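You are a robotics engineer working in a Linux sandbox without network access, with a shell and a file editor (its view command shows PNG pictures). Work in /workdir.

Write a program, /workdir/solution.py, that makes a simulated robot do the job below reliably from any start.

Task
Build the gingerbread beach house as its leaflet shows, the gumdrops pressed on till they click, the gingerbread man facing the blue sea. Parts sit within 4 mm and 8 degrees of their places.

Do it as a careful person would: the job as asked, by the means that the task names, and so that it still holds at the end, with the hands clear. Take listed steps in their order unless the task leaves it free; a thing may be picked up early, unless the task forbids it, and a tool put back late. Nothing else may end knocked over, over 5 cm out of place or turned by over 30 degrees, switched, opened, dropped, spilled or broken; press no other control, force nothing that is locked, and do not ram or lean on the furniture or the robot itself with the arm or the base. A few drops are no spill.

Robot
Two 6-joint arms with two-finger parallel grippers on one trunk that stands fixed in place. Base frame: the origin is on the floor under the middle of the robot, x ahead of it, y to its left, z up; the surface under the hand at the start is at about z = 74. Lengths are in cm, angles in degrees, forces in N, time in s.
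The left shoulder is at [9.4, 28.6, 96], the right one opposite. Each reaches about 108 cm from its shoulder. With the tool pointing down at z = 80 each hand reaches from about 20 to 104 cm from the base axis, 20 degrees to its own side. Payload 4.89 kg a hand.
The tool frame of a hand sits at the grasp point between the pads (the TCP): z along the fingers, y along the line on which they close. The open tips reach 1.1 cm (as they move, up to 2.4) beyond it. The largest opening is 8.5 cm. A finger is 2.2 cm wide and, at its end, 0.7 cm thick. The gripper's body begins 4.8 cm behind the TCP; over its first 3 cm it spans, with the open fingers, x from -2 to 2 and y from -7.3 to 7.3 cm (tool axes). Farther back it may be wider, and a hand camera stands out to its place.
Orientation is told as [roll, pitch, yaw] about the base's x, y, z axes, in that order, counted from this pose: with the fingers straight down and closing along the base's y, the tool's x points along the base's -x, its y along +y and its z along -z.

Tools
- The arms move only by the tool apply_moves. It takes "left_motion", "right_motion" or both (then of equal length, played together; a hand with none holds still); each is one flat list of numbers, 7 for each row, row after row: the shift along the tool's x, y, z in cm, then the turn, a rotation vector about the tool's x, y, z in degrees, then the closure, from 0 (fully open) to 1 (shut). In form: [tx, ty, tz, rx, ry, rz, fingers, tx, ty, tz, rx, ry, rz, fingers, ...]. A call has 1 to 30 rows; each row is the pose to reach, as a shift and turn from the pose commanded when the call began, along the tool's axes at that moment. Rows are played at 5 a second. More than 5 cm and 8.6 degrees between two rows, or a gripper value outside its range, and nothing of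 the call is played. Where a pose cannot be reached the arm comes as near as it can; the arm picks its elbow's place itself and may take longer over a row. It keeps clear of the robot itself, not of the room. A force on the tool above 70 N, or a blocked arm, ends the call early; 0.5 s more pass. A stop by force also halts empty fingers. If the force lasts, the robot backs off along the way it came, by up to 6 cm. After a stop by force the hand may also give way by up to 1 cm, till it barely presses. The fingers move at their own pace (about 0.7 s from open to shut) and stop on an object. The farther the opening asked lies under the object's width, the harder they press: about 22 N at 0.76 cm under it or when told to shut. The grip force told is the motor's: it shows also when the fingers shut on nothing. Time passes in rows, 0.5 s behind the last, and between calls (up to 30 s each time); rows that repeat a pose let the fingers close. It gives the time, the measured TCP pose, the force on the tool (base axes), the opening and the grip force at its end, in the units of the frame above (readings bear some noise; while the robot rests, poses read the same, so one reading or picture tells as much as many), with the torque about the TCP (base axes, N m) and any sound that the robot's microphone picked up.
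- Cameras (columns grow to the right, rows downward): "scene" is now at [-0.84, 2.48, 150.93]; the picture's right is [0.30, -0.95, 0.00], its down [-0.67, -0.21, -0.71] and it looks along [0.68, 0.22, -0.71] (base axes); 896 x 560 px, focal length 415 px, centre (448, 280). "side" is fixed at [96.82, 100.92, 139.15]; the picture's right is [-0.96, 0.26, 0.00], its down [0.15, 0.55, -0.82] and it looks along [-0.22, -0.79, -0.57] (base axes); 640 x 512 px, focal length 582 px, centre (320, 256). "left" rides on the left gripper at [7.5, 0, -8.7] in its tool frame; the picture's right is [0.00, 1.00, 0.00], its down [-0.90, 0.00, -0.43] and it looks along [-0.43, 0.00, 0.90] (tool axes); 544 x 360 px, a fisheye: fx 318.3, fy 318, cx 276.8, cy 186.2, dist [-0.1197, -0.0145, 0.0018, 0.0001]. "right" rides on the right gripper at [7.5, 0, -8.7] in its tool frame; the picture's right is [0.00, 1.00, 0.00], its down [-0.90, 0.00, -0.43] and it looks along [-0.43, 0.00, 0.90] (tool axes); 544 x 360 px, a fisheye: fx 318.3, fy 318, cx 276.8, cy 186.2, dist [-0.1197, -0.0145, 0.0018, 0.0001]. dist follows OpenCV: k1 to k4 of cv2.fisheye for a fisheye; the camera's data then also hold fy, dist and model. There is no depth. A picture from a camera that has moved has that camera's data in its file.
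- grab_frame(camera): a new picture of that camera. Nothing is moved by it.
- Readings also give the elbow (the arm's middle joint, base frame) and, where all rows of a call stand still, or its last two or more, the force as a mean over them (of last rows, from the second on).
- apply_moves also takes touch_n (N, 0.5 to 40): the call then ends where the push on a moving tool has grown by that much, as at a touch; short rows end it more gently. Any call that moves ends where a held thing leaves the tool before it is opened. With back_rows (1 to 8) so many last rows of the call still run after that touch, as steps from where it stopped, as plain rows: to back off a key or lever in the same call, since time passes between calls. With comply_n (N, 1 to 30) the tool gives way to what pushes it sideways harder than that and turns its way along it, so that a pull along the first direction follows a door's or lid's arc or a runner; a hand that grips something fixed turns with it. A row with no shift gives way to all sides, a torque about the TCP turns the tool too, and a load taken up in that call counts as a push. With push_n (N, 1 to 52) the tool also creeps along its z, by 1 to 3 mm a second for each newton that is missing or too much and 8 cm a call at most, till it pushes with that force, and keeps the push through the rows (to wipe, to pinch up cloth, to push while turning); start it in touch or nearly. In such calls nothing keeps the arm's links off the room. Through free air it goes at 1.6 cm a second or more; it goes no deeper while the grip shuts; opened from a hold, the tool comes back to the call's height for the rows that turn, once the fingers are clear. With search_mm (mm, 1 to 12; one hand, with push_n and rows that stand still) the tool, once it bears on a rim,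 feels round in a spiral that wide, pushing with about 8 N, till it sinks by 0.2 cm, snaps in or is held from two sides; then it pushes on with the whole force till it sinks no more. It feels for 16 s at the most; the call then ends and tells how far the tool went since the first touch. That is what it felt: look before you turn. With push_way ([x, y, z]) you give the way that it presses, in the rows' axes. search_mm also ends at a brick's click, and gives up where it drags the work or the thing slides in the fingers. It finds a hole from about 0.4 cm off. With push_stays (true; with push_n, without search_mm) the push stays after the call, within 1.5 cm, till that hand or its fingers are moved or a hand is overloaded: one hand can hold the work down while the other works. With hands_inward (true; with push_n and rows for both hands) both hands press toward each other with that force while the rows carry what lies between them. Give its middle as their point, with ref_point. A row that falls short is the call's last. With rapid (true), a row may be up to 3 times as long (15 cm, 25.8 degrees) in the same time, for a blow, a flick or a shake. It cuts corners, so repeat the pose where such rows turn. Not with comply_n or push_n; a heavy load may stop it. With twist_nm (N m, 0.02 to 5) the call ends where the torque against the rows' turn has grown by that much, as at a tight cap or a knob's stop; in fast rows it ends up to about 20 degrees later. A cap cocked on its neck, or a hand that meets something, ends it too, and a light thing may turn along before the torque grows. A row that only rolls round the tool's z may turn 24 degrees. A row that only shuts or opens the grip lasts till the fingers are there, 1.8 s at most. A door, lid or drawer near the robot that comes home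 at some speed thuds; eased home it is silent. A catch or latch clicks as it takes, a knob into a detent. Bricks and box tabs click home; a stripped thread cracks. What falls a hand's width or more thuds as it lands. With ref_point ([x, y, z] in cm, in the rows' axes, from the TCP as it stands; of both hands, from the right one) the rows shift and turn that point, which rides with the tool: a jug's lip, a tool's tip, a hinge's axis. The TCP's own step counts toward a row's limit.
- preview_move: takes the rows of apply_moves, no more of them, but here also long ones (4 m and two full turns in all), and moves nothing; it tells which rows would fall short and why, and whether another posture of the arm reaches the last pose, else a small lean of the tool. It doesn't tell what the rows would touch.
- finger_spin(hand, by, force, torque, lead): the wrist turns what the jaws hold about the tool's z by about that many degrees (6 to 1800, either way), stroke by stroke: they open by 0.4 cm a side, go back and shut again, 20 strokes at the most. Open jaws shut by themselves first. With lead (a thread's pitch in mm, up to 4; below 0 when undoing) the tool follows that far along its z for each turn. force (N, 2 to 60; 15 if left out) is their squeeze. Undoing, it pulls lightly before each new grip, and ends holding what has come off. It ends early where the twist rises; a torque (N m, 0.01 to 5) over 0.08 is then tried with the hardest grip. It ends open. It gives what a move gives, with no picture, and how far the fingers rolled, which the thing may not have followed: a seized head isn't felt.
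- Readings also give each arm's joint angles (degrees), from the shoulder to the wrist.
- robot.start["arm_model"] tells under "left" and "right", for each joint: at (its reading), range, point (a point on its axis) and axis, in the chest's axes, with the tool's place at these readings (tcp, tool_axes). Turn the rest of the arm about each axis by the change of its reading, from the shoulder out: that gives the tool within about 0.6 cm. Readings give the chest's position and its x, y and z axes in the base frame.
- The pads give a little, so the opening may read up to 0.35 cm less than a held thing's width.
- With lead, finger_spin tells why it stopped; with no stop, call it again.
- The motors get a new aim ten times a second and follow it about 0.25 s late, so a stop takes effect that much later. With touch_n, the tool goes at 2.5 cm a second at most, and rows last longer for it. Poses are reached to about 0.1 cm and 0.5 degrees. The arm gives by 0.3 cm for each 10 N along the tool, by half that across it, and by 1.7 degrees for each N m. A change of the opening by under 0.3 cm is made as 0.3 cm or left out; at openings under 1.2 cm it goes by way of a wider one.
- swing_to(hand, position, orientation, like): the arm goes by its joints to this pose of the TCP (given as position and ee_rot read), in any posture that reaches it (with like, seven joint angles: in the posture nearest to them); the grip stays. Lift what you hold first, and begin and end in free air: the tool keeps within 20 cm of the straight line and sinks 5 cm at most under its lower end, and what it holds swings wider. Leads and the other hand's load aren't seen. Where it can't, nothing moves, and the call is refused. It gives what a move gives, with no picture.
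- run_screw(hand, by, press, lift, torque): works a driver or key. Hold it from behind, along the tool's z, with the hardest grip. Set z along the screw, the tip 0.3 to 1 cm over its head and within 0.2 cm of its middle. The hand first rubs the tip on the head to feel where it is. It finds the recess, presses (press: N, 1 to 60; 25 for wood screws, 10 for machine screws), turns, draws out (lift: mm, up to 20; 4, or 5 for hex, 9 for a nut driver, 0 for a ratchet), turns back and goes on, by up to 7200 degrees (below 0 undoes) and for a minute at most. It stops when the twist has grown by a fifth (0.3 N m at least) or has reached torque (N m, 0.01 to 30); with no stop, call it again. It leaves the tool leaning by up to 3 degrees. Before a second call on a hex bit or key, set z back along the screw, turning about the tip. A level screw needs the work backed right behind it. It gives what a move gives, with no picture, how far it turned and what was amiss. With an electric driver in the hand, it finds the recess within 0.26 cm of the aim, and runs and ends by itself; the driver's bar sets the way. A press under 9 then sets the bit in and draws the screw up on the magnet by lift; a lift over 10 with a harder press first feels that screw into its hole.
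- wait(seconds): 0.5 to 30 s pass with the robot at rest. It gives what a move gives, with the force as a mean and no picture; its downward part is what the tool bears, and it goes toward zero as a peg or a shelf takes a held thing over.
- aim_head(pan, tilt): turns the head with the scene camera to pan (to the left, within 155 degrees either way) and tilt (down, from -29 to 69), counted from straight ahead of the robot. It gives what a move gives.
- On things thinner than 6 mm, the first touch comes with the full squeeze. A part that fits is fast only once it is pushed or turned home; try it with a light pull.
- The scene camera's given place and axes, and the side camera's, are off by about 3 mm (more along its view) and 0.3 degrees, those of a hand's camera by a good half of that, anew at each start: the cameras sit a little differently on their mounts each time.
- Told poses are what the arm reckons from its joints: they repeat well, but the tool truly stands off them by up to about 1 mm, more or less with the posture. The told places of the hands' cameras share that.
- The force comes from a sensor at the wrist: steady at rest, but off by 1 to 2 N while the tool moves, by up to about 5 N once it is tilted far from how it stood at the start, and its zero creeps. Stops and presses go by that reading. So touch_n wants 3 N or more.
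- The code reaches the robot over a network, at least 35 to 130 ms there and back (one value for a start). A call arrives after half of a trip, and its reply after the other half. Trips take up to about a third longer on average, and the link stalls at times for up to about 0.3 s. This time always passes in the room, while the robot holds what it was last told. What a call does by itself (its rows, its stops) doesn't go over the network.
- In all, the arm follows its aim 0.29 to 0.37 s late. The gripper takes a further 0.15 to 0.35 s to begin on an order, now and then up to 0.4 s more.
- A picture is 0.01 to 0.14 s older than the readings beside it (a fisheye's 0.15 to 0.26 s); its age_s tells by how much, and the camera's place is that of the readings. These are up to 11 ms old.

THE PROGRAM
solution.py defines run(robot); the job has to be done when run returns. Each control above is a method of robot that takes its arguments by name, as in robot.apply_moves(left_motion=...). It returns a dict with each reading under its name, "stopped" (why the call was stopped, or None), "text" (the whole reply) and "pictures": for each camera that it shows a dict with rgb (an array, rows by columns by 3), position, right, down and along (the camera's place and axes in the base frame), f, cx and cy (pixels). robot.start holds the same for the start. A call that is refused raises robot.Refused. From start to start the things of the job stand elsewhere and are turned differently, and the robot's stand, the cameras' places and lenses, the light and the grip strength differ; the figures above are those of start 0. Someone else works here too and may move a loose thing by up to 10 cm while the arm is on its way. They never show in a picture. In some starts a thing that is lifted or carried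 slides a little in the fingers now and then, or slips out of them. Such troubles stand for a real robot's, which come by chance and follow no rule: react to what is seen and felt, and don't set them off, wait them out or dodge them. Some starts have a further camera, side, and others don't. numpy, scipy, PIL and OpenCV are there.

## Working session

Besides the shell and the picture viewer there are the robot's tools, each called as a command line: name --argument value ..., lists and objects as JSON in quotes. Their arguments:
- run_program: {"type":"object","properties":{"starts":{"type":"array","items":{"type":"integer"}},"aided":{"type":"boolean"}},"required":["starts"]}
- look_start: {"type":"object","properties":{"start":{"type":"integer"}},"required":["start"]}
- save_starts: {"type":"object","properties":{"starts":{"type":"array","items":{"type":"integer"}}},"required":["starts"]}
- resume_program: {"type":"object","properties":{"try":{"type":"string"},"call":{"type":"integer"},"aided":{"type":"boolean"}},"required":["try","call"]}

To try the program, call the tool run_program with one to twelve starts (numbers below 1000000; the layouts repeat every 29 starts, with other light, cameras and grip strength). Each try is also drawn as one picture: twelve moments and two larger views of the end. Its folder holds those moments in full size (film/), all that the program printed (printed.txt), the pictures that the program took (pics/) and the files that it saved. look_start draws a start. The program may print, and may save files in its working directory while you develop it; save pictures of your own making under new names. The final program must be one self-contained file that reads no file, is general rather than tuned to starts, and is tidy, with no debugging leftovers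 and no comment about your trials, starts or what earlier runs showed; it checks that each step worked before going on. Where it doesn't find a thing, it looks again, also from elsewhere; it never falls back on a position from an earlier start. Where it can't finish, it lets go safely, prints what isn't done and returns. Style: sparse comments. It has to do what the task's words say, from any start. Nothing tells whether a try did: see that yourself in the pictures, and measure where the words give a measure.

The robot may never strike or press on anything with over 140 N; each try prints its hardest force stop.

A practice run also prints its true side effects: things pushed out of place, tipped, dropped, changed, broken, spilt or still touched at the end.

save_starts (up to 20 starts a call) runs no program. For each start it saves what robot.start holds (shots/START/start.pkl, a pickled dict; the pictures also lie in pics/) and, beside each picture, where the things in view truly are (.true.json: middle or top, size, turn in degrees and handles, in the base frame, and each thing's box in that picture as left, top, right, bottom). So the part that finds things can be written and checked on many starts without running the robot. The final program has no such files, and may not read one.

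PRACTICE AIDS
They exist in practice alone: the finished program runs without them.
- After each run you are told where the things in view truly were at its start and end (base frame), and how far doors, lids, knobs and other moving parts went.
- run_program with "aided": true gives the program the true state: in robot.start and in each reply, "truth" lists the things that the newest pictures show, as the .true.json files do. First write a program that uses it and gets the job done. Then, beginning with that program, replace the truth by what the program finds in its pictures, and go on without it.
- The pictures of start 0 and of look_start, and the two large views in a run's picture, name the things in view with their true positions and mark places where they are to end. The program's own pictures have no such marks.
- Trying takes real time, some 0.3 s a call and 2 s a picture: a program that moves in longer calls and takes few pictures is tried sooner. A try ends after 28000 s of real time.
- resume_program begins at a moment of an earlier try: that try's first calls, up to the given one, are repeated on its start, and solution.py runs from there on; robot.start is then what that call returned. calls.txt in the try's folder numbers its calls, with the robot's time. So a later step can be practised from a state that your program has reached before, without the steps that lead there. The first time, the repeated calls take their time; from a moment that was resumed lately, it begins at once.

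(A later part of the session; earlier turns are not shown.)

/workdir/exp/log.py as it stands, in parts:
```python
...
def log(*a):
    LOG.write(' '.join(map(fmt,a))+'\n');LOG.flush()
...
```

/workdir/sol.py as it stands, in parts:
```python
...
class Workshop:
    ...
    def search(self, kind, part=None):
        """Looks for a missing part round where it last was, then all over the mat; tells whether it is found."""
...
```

```bash
cd /workdir; cat src/30_vision.py; cat exp/log.py exp/run1.py build.py exp/ed.py
```

```text
# ---------------------------------------------------------------- pictures

SAND, MAT_GREEN = np.array([224.0, 194.0, 124.0]), np.array([90.0, 121.0, 86.0])


def ramp(value, low, high):
    return np.clip((value - low) / (high - low), 0, 1)


def likeness(rgb, colour):
    """How much (0 to 1) white-balanced pixels look like one of the kit's colours."""
    logs = np.log(rgb + 4)
    warm, yellow = logs[..., 0] - logs[..., 1], logs[..., 1] - logs[..., 2]
    dim = np.log(SAND[0]) - logs.max(-1)
    red = lambda: ramp(warm - yellow / 2, 0.25, 0.5)
    brown = lambda: ramp(warm, 0.22, 0.32) * ramp(yellow, 0.33, 0.5) * (1 - red())
    white = lambda: ramp(yellow, 0.29, 0.2) * ramp(abs(warm), 0.22, 0.12) * ramp(dim, 1.2, 0.9)
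    green = lambda: ramp(warm, -0.4, -0.6) * ramp(yellow, 0.25, 0.4)
    classes = {
        "red": red, "brown": brown, "white": white, "green": green,
        "blue": lambda: ramp(warm, -0.15, -0.35) * ramp(yellow, 0.22, 0.1),
        "yellow": lambda: ramp(yellow - 2 * warm, 0.35, 0.6) * ramp(warm, -0.05, 0.08) * ramp(yellow, 0.65, 0.85),
        "mat": lambda: ramp(warm, -0.08, -0.18) * ramp(yellow, 0.1, 0.2) * (1 - green()),
        "sand": lambda: ramp(abs(warm - 0.14), 0.13, 0.07) * ramp(abs(yellow - 0.42), 0.22, 0.14) * ramp(dim, 0.8, 0.5),
        "dark": lambda: ramp(warm, 0.0, 0.12) * ramp(yellow - dim / 4, 0.3, 0.15) * ramp(dim, 0.35, 0.6) * (1 - red()),
        "shade": lambda: ramp(dim, 0.0, 1.6),
        "candy": lambda: ramp(warm, -0.18, -0.08) * ramp(yellow - np.maximum(warm, 0) / 4, 0.29, 0.2) * ramp(dim, 1.6, 1.3),
        "mint": lambda: np.maximum(green(), ramp(dim, 0.45, 0.3) * ramp(warm, 0.1, 0.04) * ramp(yellow, -0.05, 0.03)),
        "iced": lambda: np.maximum(brown(), ramp(warm, -0.1, 0.0) * ramp(yellow - 1.4 * warm, 0.2, 0.12) * (1 - red())),
        "bark": lambda: ramp(warm, 0.14, 0.22) * ramp(yellow, 0.36, 0.48) * (1 - red()),
    }
    return classes[colour]().astype(np.float32)


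class View:
    """A picture with its camera; usable marks the pixels that show the room."""

    def __init__(self, shot, balance=1.0):
        self.shot = shot
        self.rgb, self.maps = (shot["rgb"] * balance).astype(np.float32), {}
        self.told = frame(shot["position"])
        self.told[:3, :3] = Rotation.from_matrix(np.c_[shot["right"], shot["down"], shot["along"]]).as_matrix()
        self.pose = self.told
        rows, columns = np.indices(self.rgb.shape[:2])
        self.usable = np.ones(rows.shape, np.uint8)
        if "dist" in shot:
            self.usable[np.hypot(columns - shot["cx"], rows - shot["cy"]) > 0.87 * shot["f"]] = 0

    @property
    def eye(self):
        return self.pose[:3, 3]

    def project(self, points):
        shot = self.shot
        local = (points - self.eye) @ self.pose[:3, :3]
        radius = np.maximum(np.hypot(local[..., 0], local[..., 1]), 1e-9)
        angle = np.minimum(np.arctan2(radius, local[..., 2]), 1.4)
        if "dist" in shot:
            reach = angle * np.polyval([*shot["dist"][::-1], 1.0], angle ** 2)
        else:
            reach = np.tan(angle)
        focal = [shot["f"], shot.get("fy", shot["f"])]
        return (local[..., :2] * (reach / radius)[..., None] * focal + [shot["cx"], shot["cy"]]).astype(np.float32)

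    def map(self, colour):
        if colour not in self.maps:
            self.maps[colour] = likeness(self.rgb, colour)
        return self.maps[colour]

    def hide(self, points):
        """Marks what lies behind a convex body as unusable."""
        hull = cv2.convexHull(np.round(self.project(points)).astype(np.int32))
        cv2.fillConvexPoly(self.usable, hull, 0)
        cv2.polylines(self.usable, [hull], True, 0, 5)

    def unblocked(self, target, others):
        """A copy in which the places are unusable where the points others stand before the points target."""
        view = copy.copy(self)
        view.usable, pixels = self.usable.copy(), self.project(others)
        nearest = cKDTree(self.project(target)).query(pixels, distance_upper_bound=25)[1]
        away = np.linalg.norm(others - self.eye, axis=1)
        before = away < np.append(np.linalg.norm(target - self.eye, axis=1), 0)[nearest] - 0.8
        for pixel, radius in zip(np.round(pixels[before]).astype(int).tolist(), 0.25 * self.shot["f"] / away[before]):
            cv2.circle(view.usable, pixel, round(radius), 0, -1)
        return view

    def hide_fingers(self, pose, opening):
        for low, high in gripper_boxes(opening)[:5]:
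            corners = np.array(list(itertools.product(*(np.linspace(a, b, 3) for a, b in zip(low, high)))))
            corners[:, 1] = np.maximum(corners[:, 1], 0)
            for side in (1, -1):
                self.hide(apply(pose, corners * [1, side, 1]))


def pick(image, pixels):
    """Samples an image at an array of pixel places; zero outside."""
    pixels = pixels if pixels.ndim == 3 else pixels[:, None]
    return cv2.remap(image, pixels[..., 0], pixels[..., 1], cv2.INTER_LINEAR)


def balance_on(views, colour, samples):
    """White-balances the views so that the sampled pixels take the colour; gives the factors."""
    if not len(samples):
        raise Trouble("the mat with the kit is not in sight")
    factors = colour / np.median(samples, axis=0)
    for view in views:
        view.rgb, view.maps = (view.rgb * factors).astype(np.float32), {}
    return factors


def balance_on_mat(views):
    return balance_on(views, MAT_GREEN, np.concatenate([view.rgb[view.map("mat") * view.usable > 0.5] for view in views]))


def edge_offsets(view, shapes, pose, reach, floor=0.0):
    """Finds the shapes' outlines, above the height floor, within reach (cm) of where they should be.

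    Gives the outline points, their outward directions across the line of sight, how far out
    the edge was found, that figure's weight (zero where no edge was found), and whether the
    point tells nothing because both its sides have the shape's colour.
    """
    eye = apply(inverse(pose), view.eye)
    pixel = np.linalg.norm(eye) / view.shot["f"]
    gap = 4
    count = int(reach / pixel * 2) + gap + 2
    steps = np.arange(-count, count + 1) * pixel / 2
    found = [(np.zeros((0, 3)), np.zeros((0, 3)), np.zeros(0), np.zeros(0), np.zeros(0, bool))]
    for shape in shapes:
        points, along, out = shape.contour(eye, max(0.18, 2.5 * pixel))
        across = unit(np.cross(along, points - eye))
        across *= np.sign((across * out).sum(1))[:, None]
        points, along, across = apply(pose, points), along @ pose[:3, :3].T, across @ pose[:3, :3].T
        if not len(points):
            continue
        lines = points[:, None] + across[:, None] * steps[:, None]
        pixels = [view.project(lines + side * 0.8 * pixel * along[:, None]) for side in (0, -1, 1)]
        rgb = sum(pick(view.rgb, p) for p in pixels) / 3
        usable = ndimage.minimum_filter1d(pick(view.usable, pixels[0]), 2 * gap + 1, axis=1)
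        change = np.linalg.norm(ndimage.gaussian_filter1d(rgb, 1.5, axis=1, order=1), axis=2)
        inside = ndimage.uniform_filter1d(likeness(rgb, shape.colour), 3, axis=1)
        drop = np.maximum(np.roll(inside, gap, 1) - np.roll(inside, -gap, 1), 0) * usable
        peak = (change >= np.roll(change, 1, 1)) & (change >= np.roll(change, -1, 1)) & (abs(steps) <= reach)
        score = peak * drop * np.minimum(change / 4, 1) * np.exp(-(steps / reach) ** 2)
        best, row = np.clip(score.argmax(1), 1, len(steps) - 2), np.arange(len(points))
        left, top, right = (change[row, best + i] for i in (-1, 0, 1))
        offset = steps[best] + pixel / 4 * (left - right) / np.minimum(left - 2 * top + right, -1e-6)
        weight = ramp(drop[row, best] * np.minimum(top / 4, 1), 0.12, 0.5) * (score[row, best] > 0)
        blind = np.minimum(inside[:, count - gap], inside[:, count + gap]) > (2 if shape.colour == "shade" else 0.5)
        seen = (usable[:, count] > 0) & (points[:, 2] > floor)
        found.append([column[seen] for column in (points, across, offset, weight / (0.7 * pixel), blind)])
    return tuple(np.concatenate(column) for column in zip(*found))


def motion_rows(points, across, about):
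    """How the offsets change with a twist in the axes of the pose about."""
    local, across = apply(inverse(about), points), across @ about[:3, :3]
    return np.c_[across, np.cross(local, across)]


def robust_solve(rows, offsets, weights, spread, sofar, tolerance):
    """Least squares that sets outliers aside; sofar + the answer stays within about spread."""
    step = np.zeros(len(spread))
    for widen in (4, 2, 1, 1, 1):
        trust = weights / (1 + ((offsets - rows @ step) / (tolerance * widen)) ** 2)
        system = np.r_[rows * trust[:, None], np.diag(1 / spread)]
        step = np.linalg.lstsq(system, np.r_[offsets * trust, -sofar / spread], rcond=None)[0]
    return step


def freedom(shift, turn):
    return np.r_[np.broadcast_to(shift, 3), np.radians(np.broadcast_to(turn, 3))] + 1e-6


def refine(shapes, pose, views, spread, reach=0.8, axes=None, floor=0.0, squash=0.0):
    """Fits a pose to the outlines in the views; gives it and the share of the outline found.

    spread tells how far it may go along and about the axes (those of the base if not given);
    squash is by what share a grip may have narrowed the thing along their y.
    """
    axes = frame(pose[:3, 3]) if axes is None else axes
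    total = np.zeros(8)
    for near in (reach, reach, reach / 2, reach / 2, 0.25, 0.16, 0.16):
        near = max(near, 0.16)
        narrowed = axes @ np.diag([1, 1 - squash + total[6], 1, 1]) @ inverse(axes) @ pose
        found = [edge_offsets(view, shapes, narrowed, near, floor) for view in views]
        points, across, offsets, weights, blind = (np.concatenate(column) for column in zip(*found))
        stretch = apply(inverse(axes), points)[:, 1] * (across @ axes[:3, 1])
        # The last unknown is how much fatter than its model the thing looks.
        rows = np.c_[motion_rows(points, across, axes), stretch, np.ones(len(points))]
        step = robust_solve(rows, offsets, weights / 3, np.r_[spread, squash + 1e-6, 0.02], np.r_[total[:7], 0], near / 3)
        pose = axes @ twist(step) @ inverse(axes) @ pose
        total += step
    agree = (weights > 0) / (1 + ((offsets - rows @ step) / 0.1) ** 2)
    return pose, agree.sum() / max(np.maximum(agree, ~blind).sum(), 0.3 * len(agree), 12)


def calibrate(board, views):
    """Fits the board's pose and the camera's true seat on the hand to the board's holes."""
    fix, total = np.eye(4), np.zeros(12)
    spread = np.r_[freedom(3, (0.15, 0.15, 10)), freedom(0.25, 0.25)]
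    for near in (0.7, 0.7, 0.4, 0.25, 0.16, 0.16):
        found = []
        for view in views:
            view.pose = view.told @ fix
            points, across, offsets, weights, _ = edge_offsets(view, BOARD.openings, board, near)
            rows = np.c_[motion_rows(points, across, board), -motion_rows(points, across, view.pose)]
            found.append((np.c_[rows, np.ones(len(rows))], offsets, weights))
        rows, offsets, weights = (np.concatenate(column) for column in zip(*found))
        step = robust_solve(rows, offsets, weights / 3, np.r_[spread, 0.05], np.r_[total, 0], near / 2)
        board, fix = board @ twist(step[:6]), fix @ twist(step[6:12])
        total += step[:12]
    for view in views:
        view.pose = view.told @ fix
    return board, fix, np.mean((weights > 0) & (abs(offsets - rows @ step) < 0.09))


class Slices:
    """Level cuts through the room round a place: how much of each colour the views agree on."""

    def __init__(self, views, centre, length, width, cell=0.25):
        self.views, self.centre, self.cell = views, centre, cell
        x, y = np.meshgrid(np.arange(-length / 2, length / 2, cell), np.arange(-width / 2, width / 2, cell))
        self.points = apply(centre, np.dstack([x, y, np.zeros_like(x)]))
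        self.free = np.ones(x.shape, np.uint8)
        self.cuts = {}

    def cut(self, colour, height):
        key = colour, round(height, 1)
        if key not in self.cuts:
            points = self.points * [1, 1, 0] + key[1] * UP
            total, weights = np.zeros((2, *self.free.shape), np.float32)
            for view in self.views:
                pixels = view.project(points)
                weight = pick(view.usable, pixels) * (30 / np.linalg.norm(points - view.eye, axis=2)) ** 4
                total += weight * pick(view.map(colour), pixels)
                weights += weight
            self.cuts[key] = total / (weights + 0.02 * weights.max() + 1e-9)
        return self.cuts[key]

    def exclude(self, points, margin=0.6):
        corner = apply(inverse(self.centre), self.points[0, 0])
        cells = np.round((apply(inverse(self.centre), points) - corner)[:, :2] / self.cell).astype(np.int32)
        hull = cv2.convexHull(cells)
        cv2.fillConvexPoly(self.free, hull, 0)
        cv2.polylines(self.free, [hull], True, 0, int(2 * margin / self.cell) + 1)

    def stencils(self, kind, rest, heights):
        """For each cut and colour: where the part at rest should show, and a rim where it should not."""
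        half = int((np.linalg.norm(apply(rest, kind.cloud)[:, :2], axis=1).max() + 1.5) / self.cell)
        clouds = [(solid.colour, apply(rest, solid.surface(0.6 * self.cell))) for solid in kind.solids]
        for height in heights:
            masks = {}
            for colour, cloud in clouds:
                cells = np.round(cloud[abs(cloud[:, 2] - height) < 0.15, :2] / self.cell).astype(int) + half
                if len(cells):
                    masks.setdefault(colour, np.zeros((2 * half + 1,) * 2, bool))[cells[:, 1], cells[:, 0]] = True
            for colour, mask in masks.items():
                mask = ndimage.binary_fill_holes(mask)
                distance = ndimage.distance_transform_edt(~mask) * self.cell
                rim = (distance > 0.2) & (distance < 1.0)
                yield colour, height, (mask / mask.sum() - rim / rim.sum()).astype(np.float32)

    def find(self, kind, rest, count=1):
        """The best matches (score, pose) of a part that rests so, tried at all turns."""
        standing = rest[2, 2] > 0.5
        heights = rest[2, 3] + np.array(kind.cuts) if standing else [apply(rest, kind.middle)[2]]
        stencils = list(self.stencils(kind, rest, heights))
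        half = len(stencils[0][2]) // 2
        best, turns = np.zeros((2, *self.free.shape))
        for yaw in np.arange(0, 360 / (kind.symmetry or 72) if standing else 360, 5.0):
            turn = cv2.getRotationMatrix2D((half, half), -yaw, 1)
            score = self.free * np.mean([
                cv2.filter2D(self.cut(colour, height) ** 2, -1, cv2.warpAffine(stencil, turn, stencil.shape),
                             borderType=cv2.BORDER_CONSTANT) for colour, height, stencil in stencils], axis=0)
            turns[score > best] = yaw
            best = np.maximum(best, score)
        peaks = np.argwhere((best == ndimage.maximum_filter(best, int(3 / self.cell))) & (best > 0.08))
        peaks = sorted(map(tuple, peaks), key=lambda cell: -best[cell])[:count]
        return [(best[cell], frame(self.points[cell] * [1, 1, 0], heading(self.centre) + turns[cell]) @ rest)
                for cell in peaks]

    def mat(self, ground):
        """The corners of the green mat."""
        labels, count = ndimage.label(ndimage.binary_opening(self.cut("mat", ground) > 0.5, iterations=2))
        if not count:
            raise Trouble("the mat with the kit is not in sight")
        sizes = np.bincount(labels.ravel())[1:]
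        largest = sizes.argmax() + 1
        close = ndimage.distance_transform_edt(labels != largest) * self.cell < 6
        kept = [label for label in np.unique(labels[close]) if label and sizes[label - 1] * self.cell ** 2 > 10]
        return cv2.boxPoints(cv2.minAreaRect(self.points[np.isin(labels, kept), :2].astype(np.float32)))


def nearest_views(views, point, count):
    seeing = [view for view in views if pick(view.usable, view.project(point[None])).all()]
    return sorted(seeing, key=lambda view: np.linalg.norm(view.eye - point))[:count]


def outside_by(polygon, points):
    """How far points lie outside a convex polygon."""
    along = unit(np.roll(polygon, -1, 0) - polygon)
    normals = along[:, ::-1] * [1, -1]
    normals *= np.sign((normals * (polygon - polygon.mean(0))).sum(1))[:, None]
    return (points[..., :2] @ normals.T - (normals * polygon).sum(1)).max(-1)


def agreement(kind, pose, view, floor):
    """The share of a part's outline that a view confirms; 1 if next to none of it is in sight."""
    if len(edge_offsets(view, kind.shapes, pose, 0.16, floor)[0]) < 15:
        return 1.0
    return refine(kind.shapes, pose, [view], freedom(0, 0), 0.16, floor=floor)[1]


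def settle(kind, pose, views, floor):
    """Fits a roughly known part; one that is in no holder may also lean or lie. Gives pose and share."""
    centre = frame(apply(pose, kind.middle))
    best = refine(kind.shapes, pose, views, freedom((1, 1, 0.5), (0.1, 0.1, 5)), 0.5, centre, floor)
    small = max(kind.top, kind.girth) < 2
    if floor or best[1] < 0.15 or (best[1] > 0.72 and not small):
        return best
    centre = frame(apply(best[0], kind.middle))
    turned = [centre @ frame(yaw=yaw) @ frame(pitch=lean) @ frame(yaw=-yaw) @ inverse(centre) @ best[0]
              for lean in ((35, 90) if small else (14,)) for yaw in range(0, 360, 45)]
    for reach in (0.6, 0.3):
        fits = [refine(kind.shapes, guess, views, freedom(1, 15), reach, centre) for guess in turned]
        turned = [max(fits, key=lambda fit: fit[1])[0]]
    return fits[0] if fits[0][1] > best[1] + 0.06 else best


def face_forward(pose, views):
    """The man's pose, turned so that his iced side is toward its -y."""
    x, z = np.meshgrid(np.arange(-0.5, 0.51, 0.1), np.arange(1.5, 5.11, 0.1))
    icing = []
    for side in (-1, 1):
        points = apply(pose, np.c_[x.ravel(), np.full(x.size, 0.3 * side), z.ravel()])
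        shares = []
        for view in views:
            pixels = view.project(points)
            if unit(view.eye - points[0]) @ pose[:3, 1] * side > 0.3 and pick(view.usable, pixels).all():
                shares.append(np.mean(pick(view.map("brown"), pixels) < 0.6))
        icing.append(np.median(shares) if shares else 0.06)
    log('icing', icing)
    return pose if icing[0] >= icing[1] else pose @ frame(yaw=180)


import time,traceback
LOG=open('log.txt','w')
def fmt(x):
    if isinstance(x,(list,tuple)) and x and all(isinstance(a,(float,np.floating)) for a in x): x=np.array(x)
    return str((np.round(x,2)+0.).tolist()).replace(' ','') if isinstance(x,(np.ndarray,np.floating,float)) else str(x)
def log(*a):
    LOG.write(' '.join(map(fmt,a))+'\n');LOG.flush()
log.watch=None
def kit(u,v,z):
    k=np.sqrt(.5);return np.array([80-k*u+k*v,25-k*u-k*v,z])
def unkit(X):
    k=np.sqrt(.5);X=np.asarray(X,float);return np.stack([-k*(X[...,0]-80)-k*(X[...,1]-25),k*(X[...,0]-80)-k*(X[...,1]-25),X[...,2]],-1)
class Spy:
    def __init__(s,r):
        s.r=r;s.start=r.start;s.Refused=r.Refused;s.n=0;s.truth=r.start.get('truth',[]);s.t0=time.time();s.pics=0
    def __getattr__(s,k):
        def f(**kw):
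            o=getattr(s.r,k)(**kw);s.n+=1
            T=o.get('truth') or []
            if T: s.truth=T
            if k=='grab_frame':
                s.pics+=1;log(f'  #{s.n} pic',kw['camera'],s.pics);return o
            side='right' if 'right_motion' in kw else 'left'
            rows=len(kw.get(side+'_motion',[]))//7;x=''
            if log.watch and T:
                roll,pitch,yaw=o[side+'_ee_rot'];P=frame(o[side+'_position'],yaw,pitch,roll)@DOWNWARD
                C=[t for t in T if log.watch.split()[-1] in t['name']]
                if C:
                    t=min(C,key=lambda t:np.linalg.norm(t['centre']-P[:3,3]));x=f"held {fmt(apply(inverse(P),t['centre']))} y{t['yaw']-round(yaw):.0f} t{t['tilt']}"
            st=o['stopped'] or ''
            st='TOUCH'+st.split()[3] if 'changed by as much' in st else st[:90]
            log(f'  #{s.n} t{o["clock"]:.0f}/{time.time()-s.t0:.0f}',side[0]*(side=='right')+str(rows),''.join(f'{a[0]}{b}' for a,b in kw.items() if 'motion' not in a and a!='push_way'),unkit(o[side+'_position']),'F',np.round(o.get(side+'_mean force',o[side+'_force']),1),'w',o[side+'_grip_width'],o[side+'_finger_force'],st,'HEARD '+str(o['heard']) if 'heard' in o else '',x)
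            return o
        return f
_run=run
def run(robot):
    robot=Spy(robot)
    try: _run(robot)
    except Exception: log(traceback.format_exc());raise
    robot.grab_frame(camera='scene')
    for t in robot.truth: log('END',t['name'],unkit(t['centre'])-[-5.55,9.32,0],t['yaw'],t['tilt'])
import sys,glob
# usage: build.py [extra files...]; 'upto=NN' limits the modules
upto=99;extra=[];out='solution.py'
for a in sys.argv[1:]:
    if a.startswith('upto='): upto=int(a[5:])
    elif a.startswith('out='): out=a[4:]
    else: extra.append(a)
fs=[f for f in sorted(glob.glob('src/[0-9]*.py')) if int(f[4:6])<=upto]
open(out,'w').write((''.join(open(f).read() for f in fs+extra)).rstrip()+'\n')
def sub(f,a,b,n=1):
    s=open(f).read();assert s.count(a)>=1,(f,a);s=s.replace(a,b) if n==0 else s.replace(a,b,n);open(f,'w').write(s)
def span(f,a,b,new):
    s=open(f).read();i=s.index(a);j=s.index(b,i) if b else len(s);open(f,'w').write(s[:i]+new+s[j:])
G,M,MO,V,P,T,B=['src/'+n+'.py' for n in '00_geom 10_models 20_motion 30_vision 40_plan 50_task 60_build'.split()]
```

```bash
cd /workdir; ls runs | tail -12; ls runs/020_192 | head; awk '/STEP roof/{f=1} /STEP palm trunk/{f=0} f' runs/020_192/log.txt | cut -c1-170 | head -80
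```

```text
016_start194
017_start187
018_start187
019_start190
020_start182
020_start186
020_start187
020_start189
020_start190
020_start191
020_start192
020_start193ls: cannot access 'runs/020_192': No such file or directory
awk: fatal: cannot open file `runs/020_192/log.txt' for reading: No such file or directory
```

```bash
cd /workdir; for r in runs/020_18[2679] runs/020_193 runs/019_*; do echo $r; awk '/STEP ridge/{f=1} /STEP palm trunk/{f=0} f' $r/log.txt | cut -c1-150 | grep -v " pic " | tail -8 | head -7; grep -E "END.*(roof|ridge)" $r/log.txt; done 2>/dev/null | head -120
```

```text
runs/020_18[2679]
runs/020_193
runs/019_start190
```

```bash
cd /workdir; awk '/STEP roof/{f=1} /STEP palm trunk/{f=0} f' runs/020_start192/log.txt | cut -c1-170 | head -80;  grep -E "END.*(roof|ridge)" runs/020_start192/log.txt
```

```text
STEP roof 1.41 [-12.97,-14.72,74.69] [15.17,-26.0,-0.01] [5.63,0.31,-23.93] 0.0
  #342 t616/981 12  [-6.92,-8.99,83.87] F [-1.6,-1.9,-2.2] w 3.47 0.0   
  #343 pic left 96
  #344 t618/983 5  [-10.86,-15.95,81.81] F [-1.9,-2.0,-2.4] w 3.47 0.1   
  #345 pic left 97
relook 0.84 0.84 0.66 [0.13,0.1,0.07] [0.0,-0.03,0.12]
  #346 t619/985 3  [-11.77,-15.44,79.9] F [-2.0,-2.0,-2.1] w 2.81 0.0   
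  #347 t621/986 5 t5 [-12.59,-15.03,78.13] F [-1.7,-2.1,-1.6] w 2.81 0.0   
at grasp [0.02,-0.01,0.01]
  #348 t623/989 3  [-12.59,-15.04,78.17] F [-1.7,-1.9,-1.2] w 1.6 12.2   
  #349 t624/991 4  [-11.29,-15.76,81.77] F [-1.4,-2.1,-3.2] w 1.6 12.4   held [0.69,0.07,2.3] y-135 t0
  #350 t627/994 10  [-10.78,7.84,94.45] F [-1.1,-1.1,0.7] w 1.6 12.2   held [0.67,-0.01,2.25] y-140 t35
  #351 pic left 98
in hand 0.87 [-0.04,-0.02,0.13] [0.1,0.06,-0.36]
  #352 t630/997 7 t6 [-9.89,8.92,91.26] F [-1.4,-0.6,0.6] w 1.6 12.1   held [0.59,0.0,2.26] y-140 t35
  #353 t631/999 4 t4 [-9.85,8.92,90.38] F [-1.1,-0.7,1.1] w 1.6 12.6   held [0.56,0.02,2.27] y-140 t35
  #354 t633/1004 5 t4 [-9.93,8.92,90.02] F [-1.7,-1.4,1.9] w 1.6 12.1 TOUCH5  held [0.62,0.04,2.19] y-141 t35
  #355 t634/1009 3  [-9.93,8.92,90.03] F [-1.3,-0.9,1.2] w 2.81 0.1   
  #356 t636/1011 6  [-11.05,7.64,93.88] F [-1.0,-0.6,0.5] w 2.81 0.0   
  #357 pic left 99
  #358 t638/1013 4  [-15.67,1.95,92.61] F [-1.0,-0.6,0.5] w 2.81 0.0   
  #359 pic left 100
placed 0.66 [0.04,-0.13,0.2] [-0.89,7.39,-0.55] 0.65

STEP roof 1.21 [-1.87,-15.26,74.8] [-49.05,20.0,0.0] [45.09,-15.0,0.0] 0.0
  #360 t643/1019 11  [-9.7,-12.78,84.13] F [-1.1,0.8,0.3] w 3.51 0.1   
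  #361 pic left 101
  #362 t644/1021 5  [-1.7,-13.3,82.05] F [-1.2,0.5,-0.1] w 3.51 0.0   
  #363 pic left 102
relook 0.87 0.92 0.6 [-0.01,0.03,0.0] [-0.03,0.0,0.27]
  #364 t646/1023 3  [-1.77,-14.15,80.06] F [-1.4,0.4,0.3] w 2.81 0.0   
  #365 t648/1024 5 t5 [-1.89,-14.77,78.19] F [-1.0,0.4,0.3] w 2.81 0.1   
at grasp [-0.05,-0.01,-0.01]
  #366 t650/1030 3  [-1.9,-14.76,78.2] F [-1.4,0.4,0.2] w 1.6 13.9   
  #367 t652/1032 4  [-1.8,-13.51,81.98] F [-1.7,0.8,-0.1] w 1.6 14.0   held [-0.34,0.01,2.41] y0 t0
  #368 t656/1037 18  [-0.4,9.39,94.55] F [-1.7,-0.7,-1.8] w 1.6 14.3   held [-0.35,-0.01,2.32] y0 t35
  #369 pic left 103
in hand 0.93 [-0.1,0.0,0.17] [-0.01,-0.79,0.08]
  #370 t658/1040 7 t6 [-1.64,9.42,91.39] F [-1.9,-1.2,-1.7] w 1.6 14.1   held [-0.37,0.01,2.37] y0 t35
  #371 t660/1042 4 t4 [-1.58,9.36,90.44] F [-1.4,-0.9,-1.5] w 1.6 14.4   held [-0.35,0.02,2.41] y0 t35
  #372 t661/1046 5 t4 [-1.48,9.39,90.17] F [-0.9,-0.7,-0.7] w 1.6 14.5 TOUCH5  held [-0.37,-0.01,2.36] y0 t35
  #373 t663/1050 3  [-1.48,9.39,90.18] F [-1.1,-0.9,-1.0] w 2.81 0.1   
  #374 t665/1051 6  [-0.3,9.41,94.06] F [-1.3,-1.2,-1.6] w 2.81 0.1   
  #375 pic left 104
  #376 t667/1053 5  [-0.37,1.42,96.1] F [-1.5,-1.1,-1.5] w 2.81 0.1   
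  #377 pic left 105
placed 0.86 [-0.01,-0.05,0.07] [0.9,-0.15,-0.26] 0.82

STEP ridge 0.65 [-19.56,-9.44,76.08] [-45.0,-8.0,0.0] [-44.91,-8.0,0.0] 0.0
  #378 t671/1057 15  [-11.51,-10.34,84.44] F [-1.2,-0.8,0.0] w 3.47 0.0   
  #379 pic left 106
  #380 t672/1060 5  [-19.59,-10.27,82.43] F [-0.7,-0.6,0.2] w 3.47 0.0   
  #381 pic left 107
relook 0.83 0.84 0.66 [0.0,0.04,0.05] [0.0,0.0,0.1]
  #382 t674/1062 3  [-19.51,-9.92,80.31] F [-0.9,-0.6,0.3] w 2.07 0.0   
  #383 t676/1063 6 t5 [-19.62,-9.69,78.19] F [-1.0,-0.6,0.2] w 2.07 0.0   
at grasp [-0.01,-0.03,0.02]
  #384 t678/1067 3  [-19.6,-9.69,78.19] F [-2.1,-1.5,0.3] w 0.9 26.7   
  #385 t679/1070 4  [-19.66,-10.2,82.16] F [-1.1,-0.8,-0.9] w 0.9 26.8   held [0.05,0.07,2.07] y-90 t0
  #386 t682/1073 10  [-5.69,8.67,96.57] F [-1.3,-0.9,-0.2] w 0.9 26.5   held [0.05,-0.03,2.08] y-90 t0
  #387 pic left 108
  #388 t684/1077 8 t6 [-5.61,9.19,93.03] F [-0.7,-1.0,0.0] w 0.9 26.5   held [0.07,-0.03,2.04] y-90 t0
  #389 t686/1078 4 t4 [-5.73,9.14,92.1] F [-1.3,-0.5,-0.1] w 0.9 27.1   held [0.01,0.0,2.02] y-90 t0
  #390 t687/1082 3 t4 [-5.7,9.23,91.87] F [-0.3,0.0,1.5] w 0.9 27.2   held [0.05,-0.02,2.08] y-90 t1
  #391 t689/1090 3  [-5.71,9.23,91.9] F [0.0,0.2,1.3] w 2.07 0.0   
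  #392 t691/1095 6  [-5.62,8.72,95.68] F [-1.2,-0.7,-0.2] w 2.11 0.0   
  #393 pic left 109
  #394 t693/1098 5  [-13.69,8.65,97.59] F [-1.3,-0.6,0.3] w 2.11 0.1   
  #395 pic left 110
placed 0.81 [0.38,0.05,-0.06] [0.28,-0.08,0.19] 0.15

END gingerbread roof [-3.01,-0.2,88.0] -135.0 35
END gingerbread roof [3.5,0.08,88.2] 45.0 42
END ridge candy [0.32,0.16,89.4] -135.0 2
```

```bash
cd /workdir; for r in runs/020_start18[2679] runs/020_start19[13] runs/016_start19[0134]; do echo $r; awk '/STEP ridge/{f=1} /STEP palm trunk/{f=0} f' $r/log.txt | cut -c1-150 | grep -v " pic " | grep -E "STEP|t4 |placed|w 2\.0|w 2\.1" | tail -7 ; grep -E "END.*(roof|ridge)" $r/log.txt; done 2>/dev/null | head -120
```

```text
runs/020_start182
  #389 t707/1098 6 t5 [-19.65,-9.77,78.22] F [0.3,0.0,0.6] w 2.08 0.0   
  #395 t718/1118 4 t4 [-5.5,9.09,92.19] F [0.4,-0.1,0.2] w 0.88 27.9   held [-0.01,-0.04,2.11] y-90 t0
  #396 t719/1120 3 t4 [-5.49,9.11,91.95] F [0.1,0.1,0.4] w 0.88 28.5   held [-0.02,-0.03,2.07] y-90 t0
  #397 t721/1122 3  [-5.49,9.11,91.96] F [0.2,0.0,0.5] w 2.12 0.1   
  #398 t723/1125 6  [-5.56,8.58,95.77] F [0.3,0.0,0.0] w 2.12 0.1   
  #400 t724/1128 5  [2.45,8.63,97.8] F [0.2,0.1,0.5] w 2.12 0.1   
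placed 0.82 [0.02,-0.02,0.14] [0.63,0.01,-0.01] 0.8
END gingerbread roof [-3.01,-0.06,88.0] -135.0 35
END gingerbread roof [3.22,-0.06,88.0] -135.0 35
END ridge candy [0.11,0.08,89.5] -135.0 0
runs/020_start186
  #391 t699/1159 6 t5 [-19.59,-9.77,78.29] F [-0.2,-0.5,0.6] w 2.12 0.0   
  #397 t709/1172 4 t4 [-5.62,9.06,92.21] F [0.1,-0.5,0.1] w 0.86 18.2   held [0.02,0.03,2.13] y-90 t0
  #398 t710/1173 3 t4 [-5.61,9.09,92.0] F [-0.4,-0.6,0.3] w 0.86 18.2   held [0.0,-0.03,2.12] y-90 t0
  #399 t712/1175 3  [-5.61,9.09,92.0] F [0.0,-0.5,0.2] w 2.12 0.1   
  #400 t714/1177 6  [-5.57,8.5,95.87] F [0.2,-0.6,-0.3] w 2.12 0.0   
  #402 t716/1179 5  [-13.6,8.44,97.83] F [-0.1,-0.6,0.3] w 2.12 0.0   
placed 0.8 [0.05,0.02,0.17] [0.04,0.07,0.42] 0.72
END gingerbread roof [-3.08,-0.13,88.0] -134.0 35
END gingerbread roof [3.15,0.01,88.0] -134.0 35
END ridge candy [-0.04,0.08,89.5] -134.0 1
runs/020_start187
  #354 t657/1050 6 t5 [-19.56,-9.64,78.24] F [0.5,-0.2,0.6] w 2.12 0.1   
  #360 t667/1065 4 t4 [-5.44,9.16,92.26] F [0.0,0.3,0.3] w 0.88 17.7   held [0.12,0.05,2.06] y-90 t0
  #361 t668/1067 3 t4 [-5.54,9.2,92.02] F [0.7,-0.2,-0.1] w 0.88 17.9   held [0.09,0.04,2.03] y-90 t0
  #362 t670/1069 3  [-5.54,9.2,92.02] F [0.6,0.0,0.1] w 2.12 0.1   
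  #363 t672/1070 6  [-5.55,8.62,95.83] F [0.8,0.1,0.2] w 2.12 0.1   
  #365 t674/1073 5  [2.45,8.75,97.84] F [0.3,0.1,0.1] w 2.12 0.1   
placed 0.83 [0.04,0.0,0.02] [0.64,-0.03,0.18] 0.84
END gingerbread roof [-3.01,0.08,88.0] -134.0 35
END gingerbread roof [3.15,0.01,88.0] -134.0 35
END ridge candy [0.03,0.01,89.5] -134.0 11
runs/020_start189
  #369 t671/1117 6 t5 [-19.57,-9.6,78.35] F [0.8,0.4,0.2] w 2.11 0.0   
  #375 t682/1130 4 t4 [-5.54,9.23,92.38] F [0.9,1.0,1.0] w 0.89 14.9   held [0.2,-0.02,2.17] y-90 t0
  #376 t683/1132 3 t4 [-5.56,9.18,92.12] F [0.4,0.4,0.4] w 0.89 15.1   held [0.15,-0.05,2.22] y-90 t0
  #377 t685/1134 3  [-5.56,9.18,92.12] F [0.8,0.4,0.7] w 2.11 0.1   
  #378 t687/1136 6  [-5.6,8.65,95.9] F [0.4,1.0,0.2] w 2.11 0.0   
  #380 t689/1139 5  [2.39,8.64,97.92] F [0.7,0.8,0.1] w 2.11 0.0   
placed 0.88 [0.05,-0.07,0.12] [-0.1,-0.06,-0.03] 0.85
END gingerbread roof [-3.08,0.01,88.0] -135.0 35
END gingerbread roof [3.15,0.01,88.0] -135.0 35
END ridge candy [0.11,-0.06,89.5] -135.0 7
runs/020_start191
  #351 t626/981 6 t5 [-19.61,-9.75,78.32] F [-0.4,0.3,0.6] w 2.13 0.1   
  #357 t637/995 4 t4 [-5.66,9.07,92.36] F [0.7,0.2,0.6] w 0.88 8.1   held [0.02,0.0,2.28] y-90 t1
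  #358 t638/997 3 t4 [-5.54,9.07,92.04] F [0.3,0.6,0.4] w 0.88 8.5   held [0.05,-0.03,2.35] y-90 t0
  #359 t640/998 3  [-5.53,9.07,92.04] F [0.0,0.4,0.5] w 2.16 0.1   
  #360 t642/1000 6  [-5.54,8.5,95.95] F [0.1,0.3,0.2] w 2.16 0.1   
  #362 t644/1002 5  [2.49,8.53,97.97] F [-0.2,0.3,0.4] w 2.16 0.0   
placed 0.82 [0.01,-0.01,0.08] [0.18,-0.04,0.96] 0.83
END gingerbread roof [3.08,-0.2,88.0] -134.0 35
END gingerbread roof [-3.15,-0.06,88.0] 45.0 35
END ridge candy [0.03,0.01,89.5] -134.0 12
runs/020_start193
  #364 t637/1035 6 t5 [-19.49,-9.58,78.21] F [0.8,0.2,0.8] w 2.09 0.0   
  #370 t648/1046 4 t4 [-5.45,9.28,92.16] F [0.9,-0.4,0.5] w 0.87 12.4   held [0.23,0.06,2.05] y-90 t0
  #371 t649/1048 3 t4 [-5.4,9.35,91.96] F [0.5,0.0,0.5] w 0.87 12.5   held [0.24,0.05,2.05] y-90 t0
  #372 t651/1049 3  [-5.4,9.35,91.97] F [0.6,-0.1,0.7] w 2.12 0.1   
  #373 t652/1051 6  [-5.45,8.8,95.74] F [0.4,0.2,0.4] w 2.12 0.1   
  #375 t654/1053 5  [-13.46,8.81,97.69] F [0.6,-0.1,0.7] w 2.12 0.1   
placed 0.86 [-0.02,-0.02,0.11] [0.06,0.02,0.23] 0.86
END gingerbread roof [3.22,0.08,88.0] 45.0 35
END gingerbread roof [-3.08,0.16,88.0] -135.0 35
END ridge candy [0.11,0.08,89.5] -135.0 12
runs/016_start190
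  #358 t625/1089 6 t5 [-19.57,-9.59,78.29] F [0.8,0.8,1.0] w 2.11 0.1   
  #364 t635/1105 4 t4 [-5.34,9.24,92.27] F [0.3,1.1,1.4] w 0.89 29.5   held [0.2,0.05,2.16] y-90 t0
  #365 t637/1106 3 t4 [-5.42,9.29,92.06] F [0.0,0.7,1.0] w 0.89 29.4   held [0.19,0.03,2.15] y-90 t0
  #366 t638/1111 3  [-5.42,9.29,92.06] F [0.0,0.8,0.9] w 2.09 0.0   
  #367 t640/1114 6  [-5.31,8.69,95.89] F [-0.2,0.7,-0.2] w 2.09 0.0   
  #369 t642/1116 5  [-13.37,8.72,97.85] F [0.1,0.8,0.8] w 2.09 0.1   
placed 0.86 [-0.03,-0.01,0.05] [0.18,-0.03,0.59] 0.85
END gingerbread roof [3.22,0.08,88.0] -134.0 35
END gingerbread roof [-3.01,0.08,88.0] -134.0 35
END ridge candy [0.11,0.08,89.5] -134.0 0
runs/016_start194
  #372 t650/1132 6 t5 [-19.49,-9.72,78.28] F [-0.5,-0.3,1.0] w 2.11 0.0   
  #378 t660/1148 4 t4 [-5.53,9.19,92.27] F [-0.7,0.2,0.8] w 0.87 15.1   held [0.15,0.0,2.07] y-90 t0
  #379 t661/1149 3 t4 [-5.58,9.09,91.99] F [-0.9,0.0,0.1] w 0.87 14.9   held [0.12,0.0,2.09] y-90 t1
  #380 t663/1151 3  [-5.59,9.08,91.99] F [-0.8,-0.2,0.3] w 2.11 0.0   
  #381 t665/1153 6  [-5.59,8.53,95.86] F [-0.7,-0.1,0.2] w 2.11 0.0   
  #383 t666/1155 5  [-13.65,8.56,97.81] F [-1.0,-0.2,1.2] w 2.11 0.0   
placed 0.85 [0.05,-0.03,0.08] [0.11,0.02,0.36] 0.86
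END gingerbread roof [3.15,0.01,88.0] 46.0 35
END gingerbread roof [-3.15,-0.06,88.0] 46.0 35
END ridge candy [0.03,0.01,89.5] -134.0 12
```

```bash
cd /workdir; ls runs | tr '\n' ' '; echo; grep -l "left the fingers" runs/*/log.txt; for f in $(grep -l "left the fingers" runs/*/log.txt); do echo == $f; grep -B6 "left the fingers" $f | cut -c1-190 | head -30; done
```

```text
003_start0 004_start3 005_start3 006_start3 007_start2 007_start3 007_start4 008_start116 008_start117 008_start118 008_start119 008_start120 008_start121 008_start122 008_start123 008_start124 008_start125 008_start126 008_start127 009_start119 009_start123 009_start125 009_start127 010_start127 011_start127 012_start145 012_start146 012_start147 012_start148 012_start149 012_start150 012_start151 012_start152 013_start148 014_start148 015_start146 015_start148 015_start150 015_start151 015_start153 015_start155 015_start156 015_start157 016_start175 016_start182 016_start183 016_start186 016_start187 016_start188 016_start190 016_start194 017_start187 018_start187 019_start190 020_start182 020_start186 020_start187 020_start189 020_start190 020_start191 020_start192 020_start193 
runs/020_start182/log.txt
runs/020_start190/log.txt
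== runs/020_start182/log.txt
relook 0.96 1.0 0.85 [-0.03,-0.03,0.0] [0.0,0.0,0.0]
  #237 t444/722 3  [26.56,-2.91,79.86] F [0.3,0.3,0.6] w 3.0 0.1   
  #238 t446/724 6 t5 [26.47,-2.33,77.86] F [0.5,0.8,0.7] w 3.0 0.1   
at grasp [-0.05,0.01,-0.08]
  #239 t448/726 3  [26.47,-2.34,77.86] F [0.3,0.6,0.5] w 1.68 15.0   
  #240 t449/729 4  [26.47,-3.18,81.58] F [0.3,0.1,-0.2] w 1.32 0.1 stopped in row 4 (left hand): the held thing left the tool; the commanded pose is now the   
SETBACK the red gumdrop left the fingers
== runs/020_start190/log.txt
relook 0.88 0.86 0.89 [-0.03,0.01,0.01] [0.31,0.36,-0.3]
  #265 t468/784 3  [25.32,-20.29,77.94] F [0.0,-1.1,0.1] w 2.95 0.1   
  #266 t470/785 5 t5 [25.07,-19.33,76.62] F [-0.2,-1.1,0.0] w 2.95 0.1   
at grasp [-0.04,-0.04,0.0]
  #267 t472/787 3  [25.07,-19.33,76.63] F [0.1,-1.1,-0.3] w 1.56 9.7   
  #268 t473/788 4  [25.29,-21.45,79.86] F [0.5,-0.5,-0.6] w 1.63 0.4   
SETBACK the red gumdrop left the fingers
```

```bash
cd /workdir; grep -n "left the tool" runs/*/log.txt | cut -c1-200; for f in $(grep -l "left the tool" runs/*/log.txt); do echo == $f; grep -B4 -A3 "left the tool" $f | cut -c1-170 | head -24; done; grep -h -i -E "slip|slid|drop" runs/0{15,16,20}*/printed.txt | sort | uniq -c | head -20
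```

```text
runs/009_start123/log.txt:729:  #421 t774/2092 9  [8.34, 10.87, 94.28] F [-0.6, -1.4, -1.1] w 1.24 0.1 stopped in row 6 (left hand): the held thing left the tool;  {'stopped in row 6 (left hand)': 'th
runs/009_start125/log.txt:612:  #375 t640/1436 7  [-19.54, -9.77, 80.59] F [1.1, 0.3, -0.5] w 0.36 0.0 stopped in row 4 (left hand): the held thing left the tool;  {'stopped in row 4 (left hand)': 'th
runs/020_start182/log.txt:338:  #240 t449/729 4  [26.47,-3.18,81.58] F [0.3,0.1,-0.2] w 1.32 0.1 stopped in row 4 (left hand): the held thing left the tool; the commanded pose is now the   
runs/020_start186/log.txt:204:  #138 t254/467 3  [-28.67,12.73,78.37] F [-0.4,-0.4,1.2] w 2.48 0.1 stopped in row 3 (left hand): the held thing left the tool; the commanded pose is now the   
== runs/009_start123/log.txt
  #418 pic left 150
  #419 t772/2086 7  [19.24, 2.2, 83.03] F [-0.9, -1.1, -1.7] w 1.64 15.8   held [-0.06, -0.01, 2.33] y-105 t0
  #420 pic left 151
travel lift 1.5
  #421 t774/2092 9  [8.34, 10.87, 94.28] F [-0.6, -1.4, -1.1] w 1.24 0.1 stopped in row 6 (left hand): the held thing left the tool;  {'stopped in row 6 (left hand)': 'th
TROUBLE the hand was stopped on its way
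== runs/009_start125/log.txt
  #372 t636/1425 4 {'touch_n': 5} [-19.58, -9.77, 78.66] F [0.4, 0.4, 0.1] w 2.12 0.0   
at grasp [0.03, -0.06, -0.03]
  #373 t638/1431 3  [-19.62, -9.71, 79.06] F [0.15, 0.19, 3.29] w 0.0 0.2   
  #374 pic left 136
  #375 t640/1436 7  [-19.54, -9.77, 80.59] F [1.1, 0.3, -0.5] w 0.36 0.0 stopped in row 4 (left hand): the held thing left the tool;  {'stopped in row 4 (left hand)': 'th
  #376 pic left 137
travel lift 3.0
  #377 t643/1440 12  [-5.5, 8.64, 96.42] F [0.47, 0.17, -0.33] w 0.36 0.1   held [20.66, 14.06, 17.56] y-90 t23
== runs/020_start182/log.txt
  #237 t444/722 3  [26.56,-2.91,79.86] F [0.3,0.3,0.6] w 3.0 0.1   
  #238 t446/724 6 t5 [26.47,-2.33,77.86] F [0.5,0.8,0.7] w 3.0 0.1   
at grasp [-0.05,0.01,-0.08]
  #239 t448/726 3  [26.47,-2.34,77.86] F [0.3,0.6,0.5] w 1.68 15.0   
  #240 t449/729 4  [26.47,-3.18,81.58] F [0.3,0.1,-0.2] w 1.32 0.1 stopped in row 4 (left hand): the held thing left the tool; the commanded pose is now the   
SETBACK the red gumdrop left the fingers
  #241 t451/731 3  [26.48,-3.23,81.55] F [0.2,-0.2,-0.1] w 2.55 0.2   
  #242 t452/732 4  [26.53,-4.2,85.48] F [0.3,0.0,0.0] w 2.55 0.0   
== runs/020_start186/log.txt
  #135 t248/451 7 t5 [-28.64,12.76,78.34] F [0.1,-0.5,0.4] w 3.67 0.0   
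at grasp [-0.03,0.0,0.02]
  #136 t250/456 3  [-28.62,12.72,78.43] F [-0.6,-0.3,1.6] w 2.05 4.2   
  #137 t252/461 3  [-28.62,12.73,78.43] F [-1.2,-0.2,2.7] w 2.05 3.5   
  #138 t254/467 3  [-28.67,12.73,78.37] F [-0.4,-0.4,1.2] w 2.48 0.1 stopped in row 3 (left hand): the held thing left the tool; the commanded pose is now the   
  #139 t255/471 3  [-28.67,12.73,78.38] F [-0.3,-0.6,0.1] w 1.51 8.9   
  #140 t258/480 13 t8 [-24.9,10.37,78.3] F [0.2,-0.5,-0.3] w 1.48 9.1   
  #141 t260/484 3  [-24.86,10.34,78.3] F [0.2,-0.4,-0.2] w 3.67 0.0   
      1 Not done: deck, green gumdrop, red gumdrop, green gumdrop, red gumdrop, gable, gable, wall, wall, roof, roof, ridge, palm trunk, palm top, gingerbread man, surfboard.
      3 Not done: red gumdrop, gable, gable, wall, wall, roof, roof, ridge, palm trunk, palm top, gingerbread man, surfboard.
      1 Stopped: the red gumdrop cannot be gripped where it lies.
      1 Stopped: the red gumdrop is nowhere to be seen.
      1 Stopped: the red gumdrop would not go into its place.
      1 TROUBLE the green gumdrop cannot be gripped where it lies
      1 TROUBLE the red gumdrop would not go into its place
      1 Trying again: the fingers did not get round the green gumdrop.
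      9 Trying again: the fingers missed the red gumdrop.
      5 Trying again: the green gumdrop is not where it was.
      8 Trying again: the red gumdrop is not where it was.
      2 Trying again: the red gumdrop left the fingers.
```

```bash
cd /workdir; cat > exp/slides.py <<'E'
import re,glob,sys,numpy as np
n=0;runs=0
for f in sorted(glob.glob('runs/0*/log.txt')):
    if len(sys.argv)>1 and f[5:8]<sys.argv[1]: continue
    prev=None;name=None;first=None;c=0
    for l in open(f):
        if l.startswith('STEP'): name=' '.join(l.split()[1:3]);prev=None;c+=1
        m=re.search(r'held \[(.*?)\] y(-?\d+) t(\d+)',l)
        if m:
            v=np.array([float(x) for x in m[1].split(',')]);t=int(m[3])
            if prev is not None and np.linalg.norm(v-prev[0])>0.3 and np.linalg.norm(v)<9 and 'TOUCH' not in l and ' p' not in l[:40]:
                print(f[5:-8],name,l.split()[0],l.split()[2],l.split()[3][:14],prev[0],'->',v,'t',prev[1],t,'y',prev[2],m[2],re.search(r' w \S+ \S+',l)[0])
            prev=(v,t,m[2])
    n+=c
print(n)
E
python3 exp/slides.py 008 | cut -c1-170
```

```text
009_start119 stilt 0.03 #114 3 {'push_n': [-0.32  0.05  1.59] -> [-0.23  0.06  1.16] t 1 0 y -120 -121  w 1.36 13.8
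009_start119 deck 5.56 #157 3 [-4.67, [-0.88 -0.07  2.44] -> [-1.81 -0.43  3.75] t 0 0 y 0 1  w 2.59 0.0
009_start119 wall 0.7 #323 3 [-2.27, [0.21 0.07 2.91] -> [-0.2   0.    3.17] t 4 12 y 180 179  w 1.8 0.1
009_start123 deck 5.53 #159 3 [-4.88, [-0.85 -0.01  2.41] -> [-1.06  0.28  2.26] t 0 0 y 0 2  w 2.6 0.0
009_start123 gable 1.48 #285 3 [-5.26, [1.3  0.02 4.29] -> [1.28 0.42 4.22] t 0 4 y -180 -180  w 1.8 0.0
009_start123 wall 1.42 #306 3 [-9.06, [0.1  0.01 2.94] -> [ 0.64 -0.07  4.01] t 1 18 y 180 179  w 1.8 0.0
009_start123 wall 0.69 #327 3 [-2.23, [0.11 0.02 3.08] -> [0.81 0.04 4.02] t 1 18 y 180 180  w 1.8 0.1
009_start123 roof 1.04 #368 3 [-0.96, [-0.24  0.04  2.37] -> [ 0.13 -0.42  2.8 ] t 41 59 y -146 -127  w 2.84 0.1
009_start123 ridge 1.15 #388 3 [-5.6, [0.09 0.08 2.23] -> [ 0.28 -0.32  7.21] t 6 81 y -90 -33  w 2.08 0.0
009_start125 deck 5.56 #158 3 [-4.86, [-1.    0.01  2.53] -> [-1.55  0.22  3.13] t 0 10 y 0 0  w 2.64 0.0
009_start127 deck 6.95 #159 3 [-5.56, [-0.99  0.02  2.29] -> [-2.35 -0.05  3.22] t 0 0 y -270 -269  w 4.03 0.0
009_start127 wall 0.69 #322 30 {'touch_n': [-0.05 -0.03  3.07] -> [ 0.01 -0.03  3.66] t 0 0 y 180 180  w 0.37 32.6
013_start148 None #32 5 [-22.21,10.44, [-0.95  0.04  2.55] -> [-0.87  0.08  8.57] t 0 0 y 0 0  w 2.59 0.1
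014_start148 None #22 3 [-4.53,9.31,84 [-0.97  0.02  2.6 ] -> [-1.85 -0.05  3.84] t 2 0 y 0 0  w 1.87 0.0
014_start148 None #25 6 t5 [-1.85 -0.05  3.84] -> [-1.05 -0.01  2.58] t 0 0 y 0 0  w 2.57 0.0
014_start148 None #38 3 [-4.71,9.38,85 [-1.04  0.02  2.49] -> [-1.91 -0.13  3.85] t 0 0 y -1 0  w 1.87 0.1
014_start148 None #41 6 t5 [-1.91 -0.13  3.85] -> [-0.92 -0.04  2.65] t 0 0 y 0 0  w 2.57 0.0
014_start148 None #46 3 [-4.72,9.5,84. [-0.89  0.04  2.56] -> [-1.87 -0.25  3.82] t 1 0 y 0 0  w 1.97 0.1
014_start148 None #49 6 t5 [-1.87 -0.25  3.82] -> [-1.04 -0.01  2.65] t 0 0 y 0 0  w 2.64 0.0
014_start148 None #54 3 [-4.79,9.09,85 [-1.06  0.01  2.62] -> [-1.99  0.16  3.79] t 1 0 y 0 -1  w 1.87 0.0
014_start148 None #57 6 t5 [-1.99  0.16  3.79] -> [-0.97 -0.01  2.69] t 0 0 y -1 0  w 2.57 0.1
014_start148 None #62 3 [-4.77,9.01,85 [-0.98  0.03  2.69] -> [-2.04  0.33  3.81] t 1 0 y -1 -1  w 1.97 0.0
014_start148 None #65 7 t5 [-2.04  0.33  3.81] -> [-1.    0.06  2.57] t 0 0 y -1 0  w 2.64 0.1
015_start148 wall 1.43 #288 16 [-8.15,8.63,97 [-0.03 -0.07  3.17] -> [-0.08 -0.04  3.8 ] t 0 1 y -180 180  w 0.43 36.2
015_start155 gingerbread man #405 8 [11.38,4.92,86 [-2.29 -0.07  2.37] -> [-2.48 -0.06  2.7 ] t 1 4 y -1 -1  w 0.47 22.1
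016_start183 gable 0.87 #290 7 t6 [ 0.68 -0.08  4.38] -> [ 0.8  -0.06  4.79] t 0 0 y -180 -180  w 0.48 36.7
020_start189 gable 1.49 #258 9 [-4.0,6.48,94. [ 1.29 -0.03  4.41] -> [ 1.47 -0.09  4.93] t 0 0 y -180 -180  w 0.55 19.6
020_start193 wall 0.56 #306 17 [-2.1,9.31,97. [-0.1   0.02  2.99] -> [-0.16 -0.01  3.59] t 0 1 y -180 181  w 0.41 29.5
585
```

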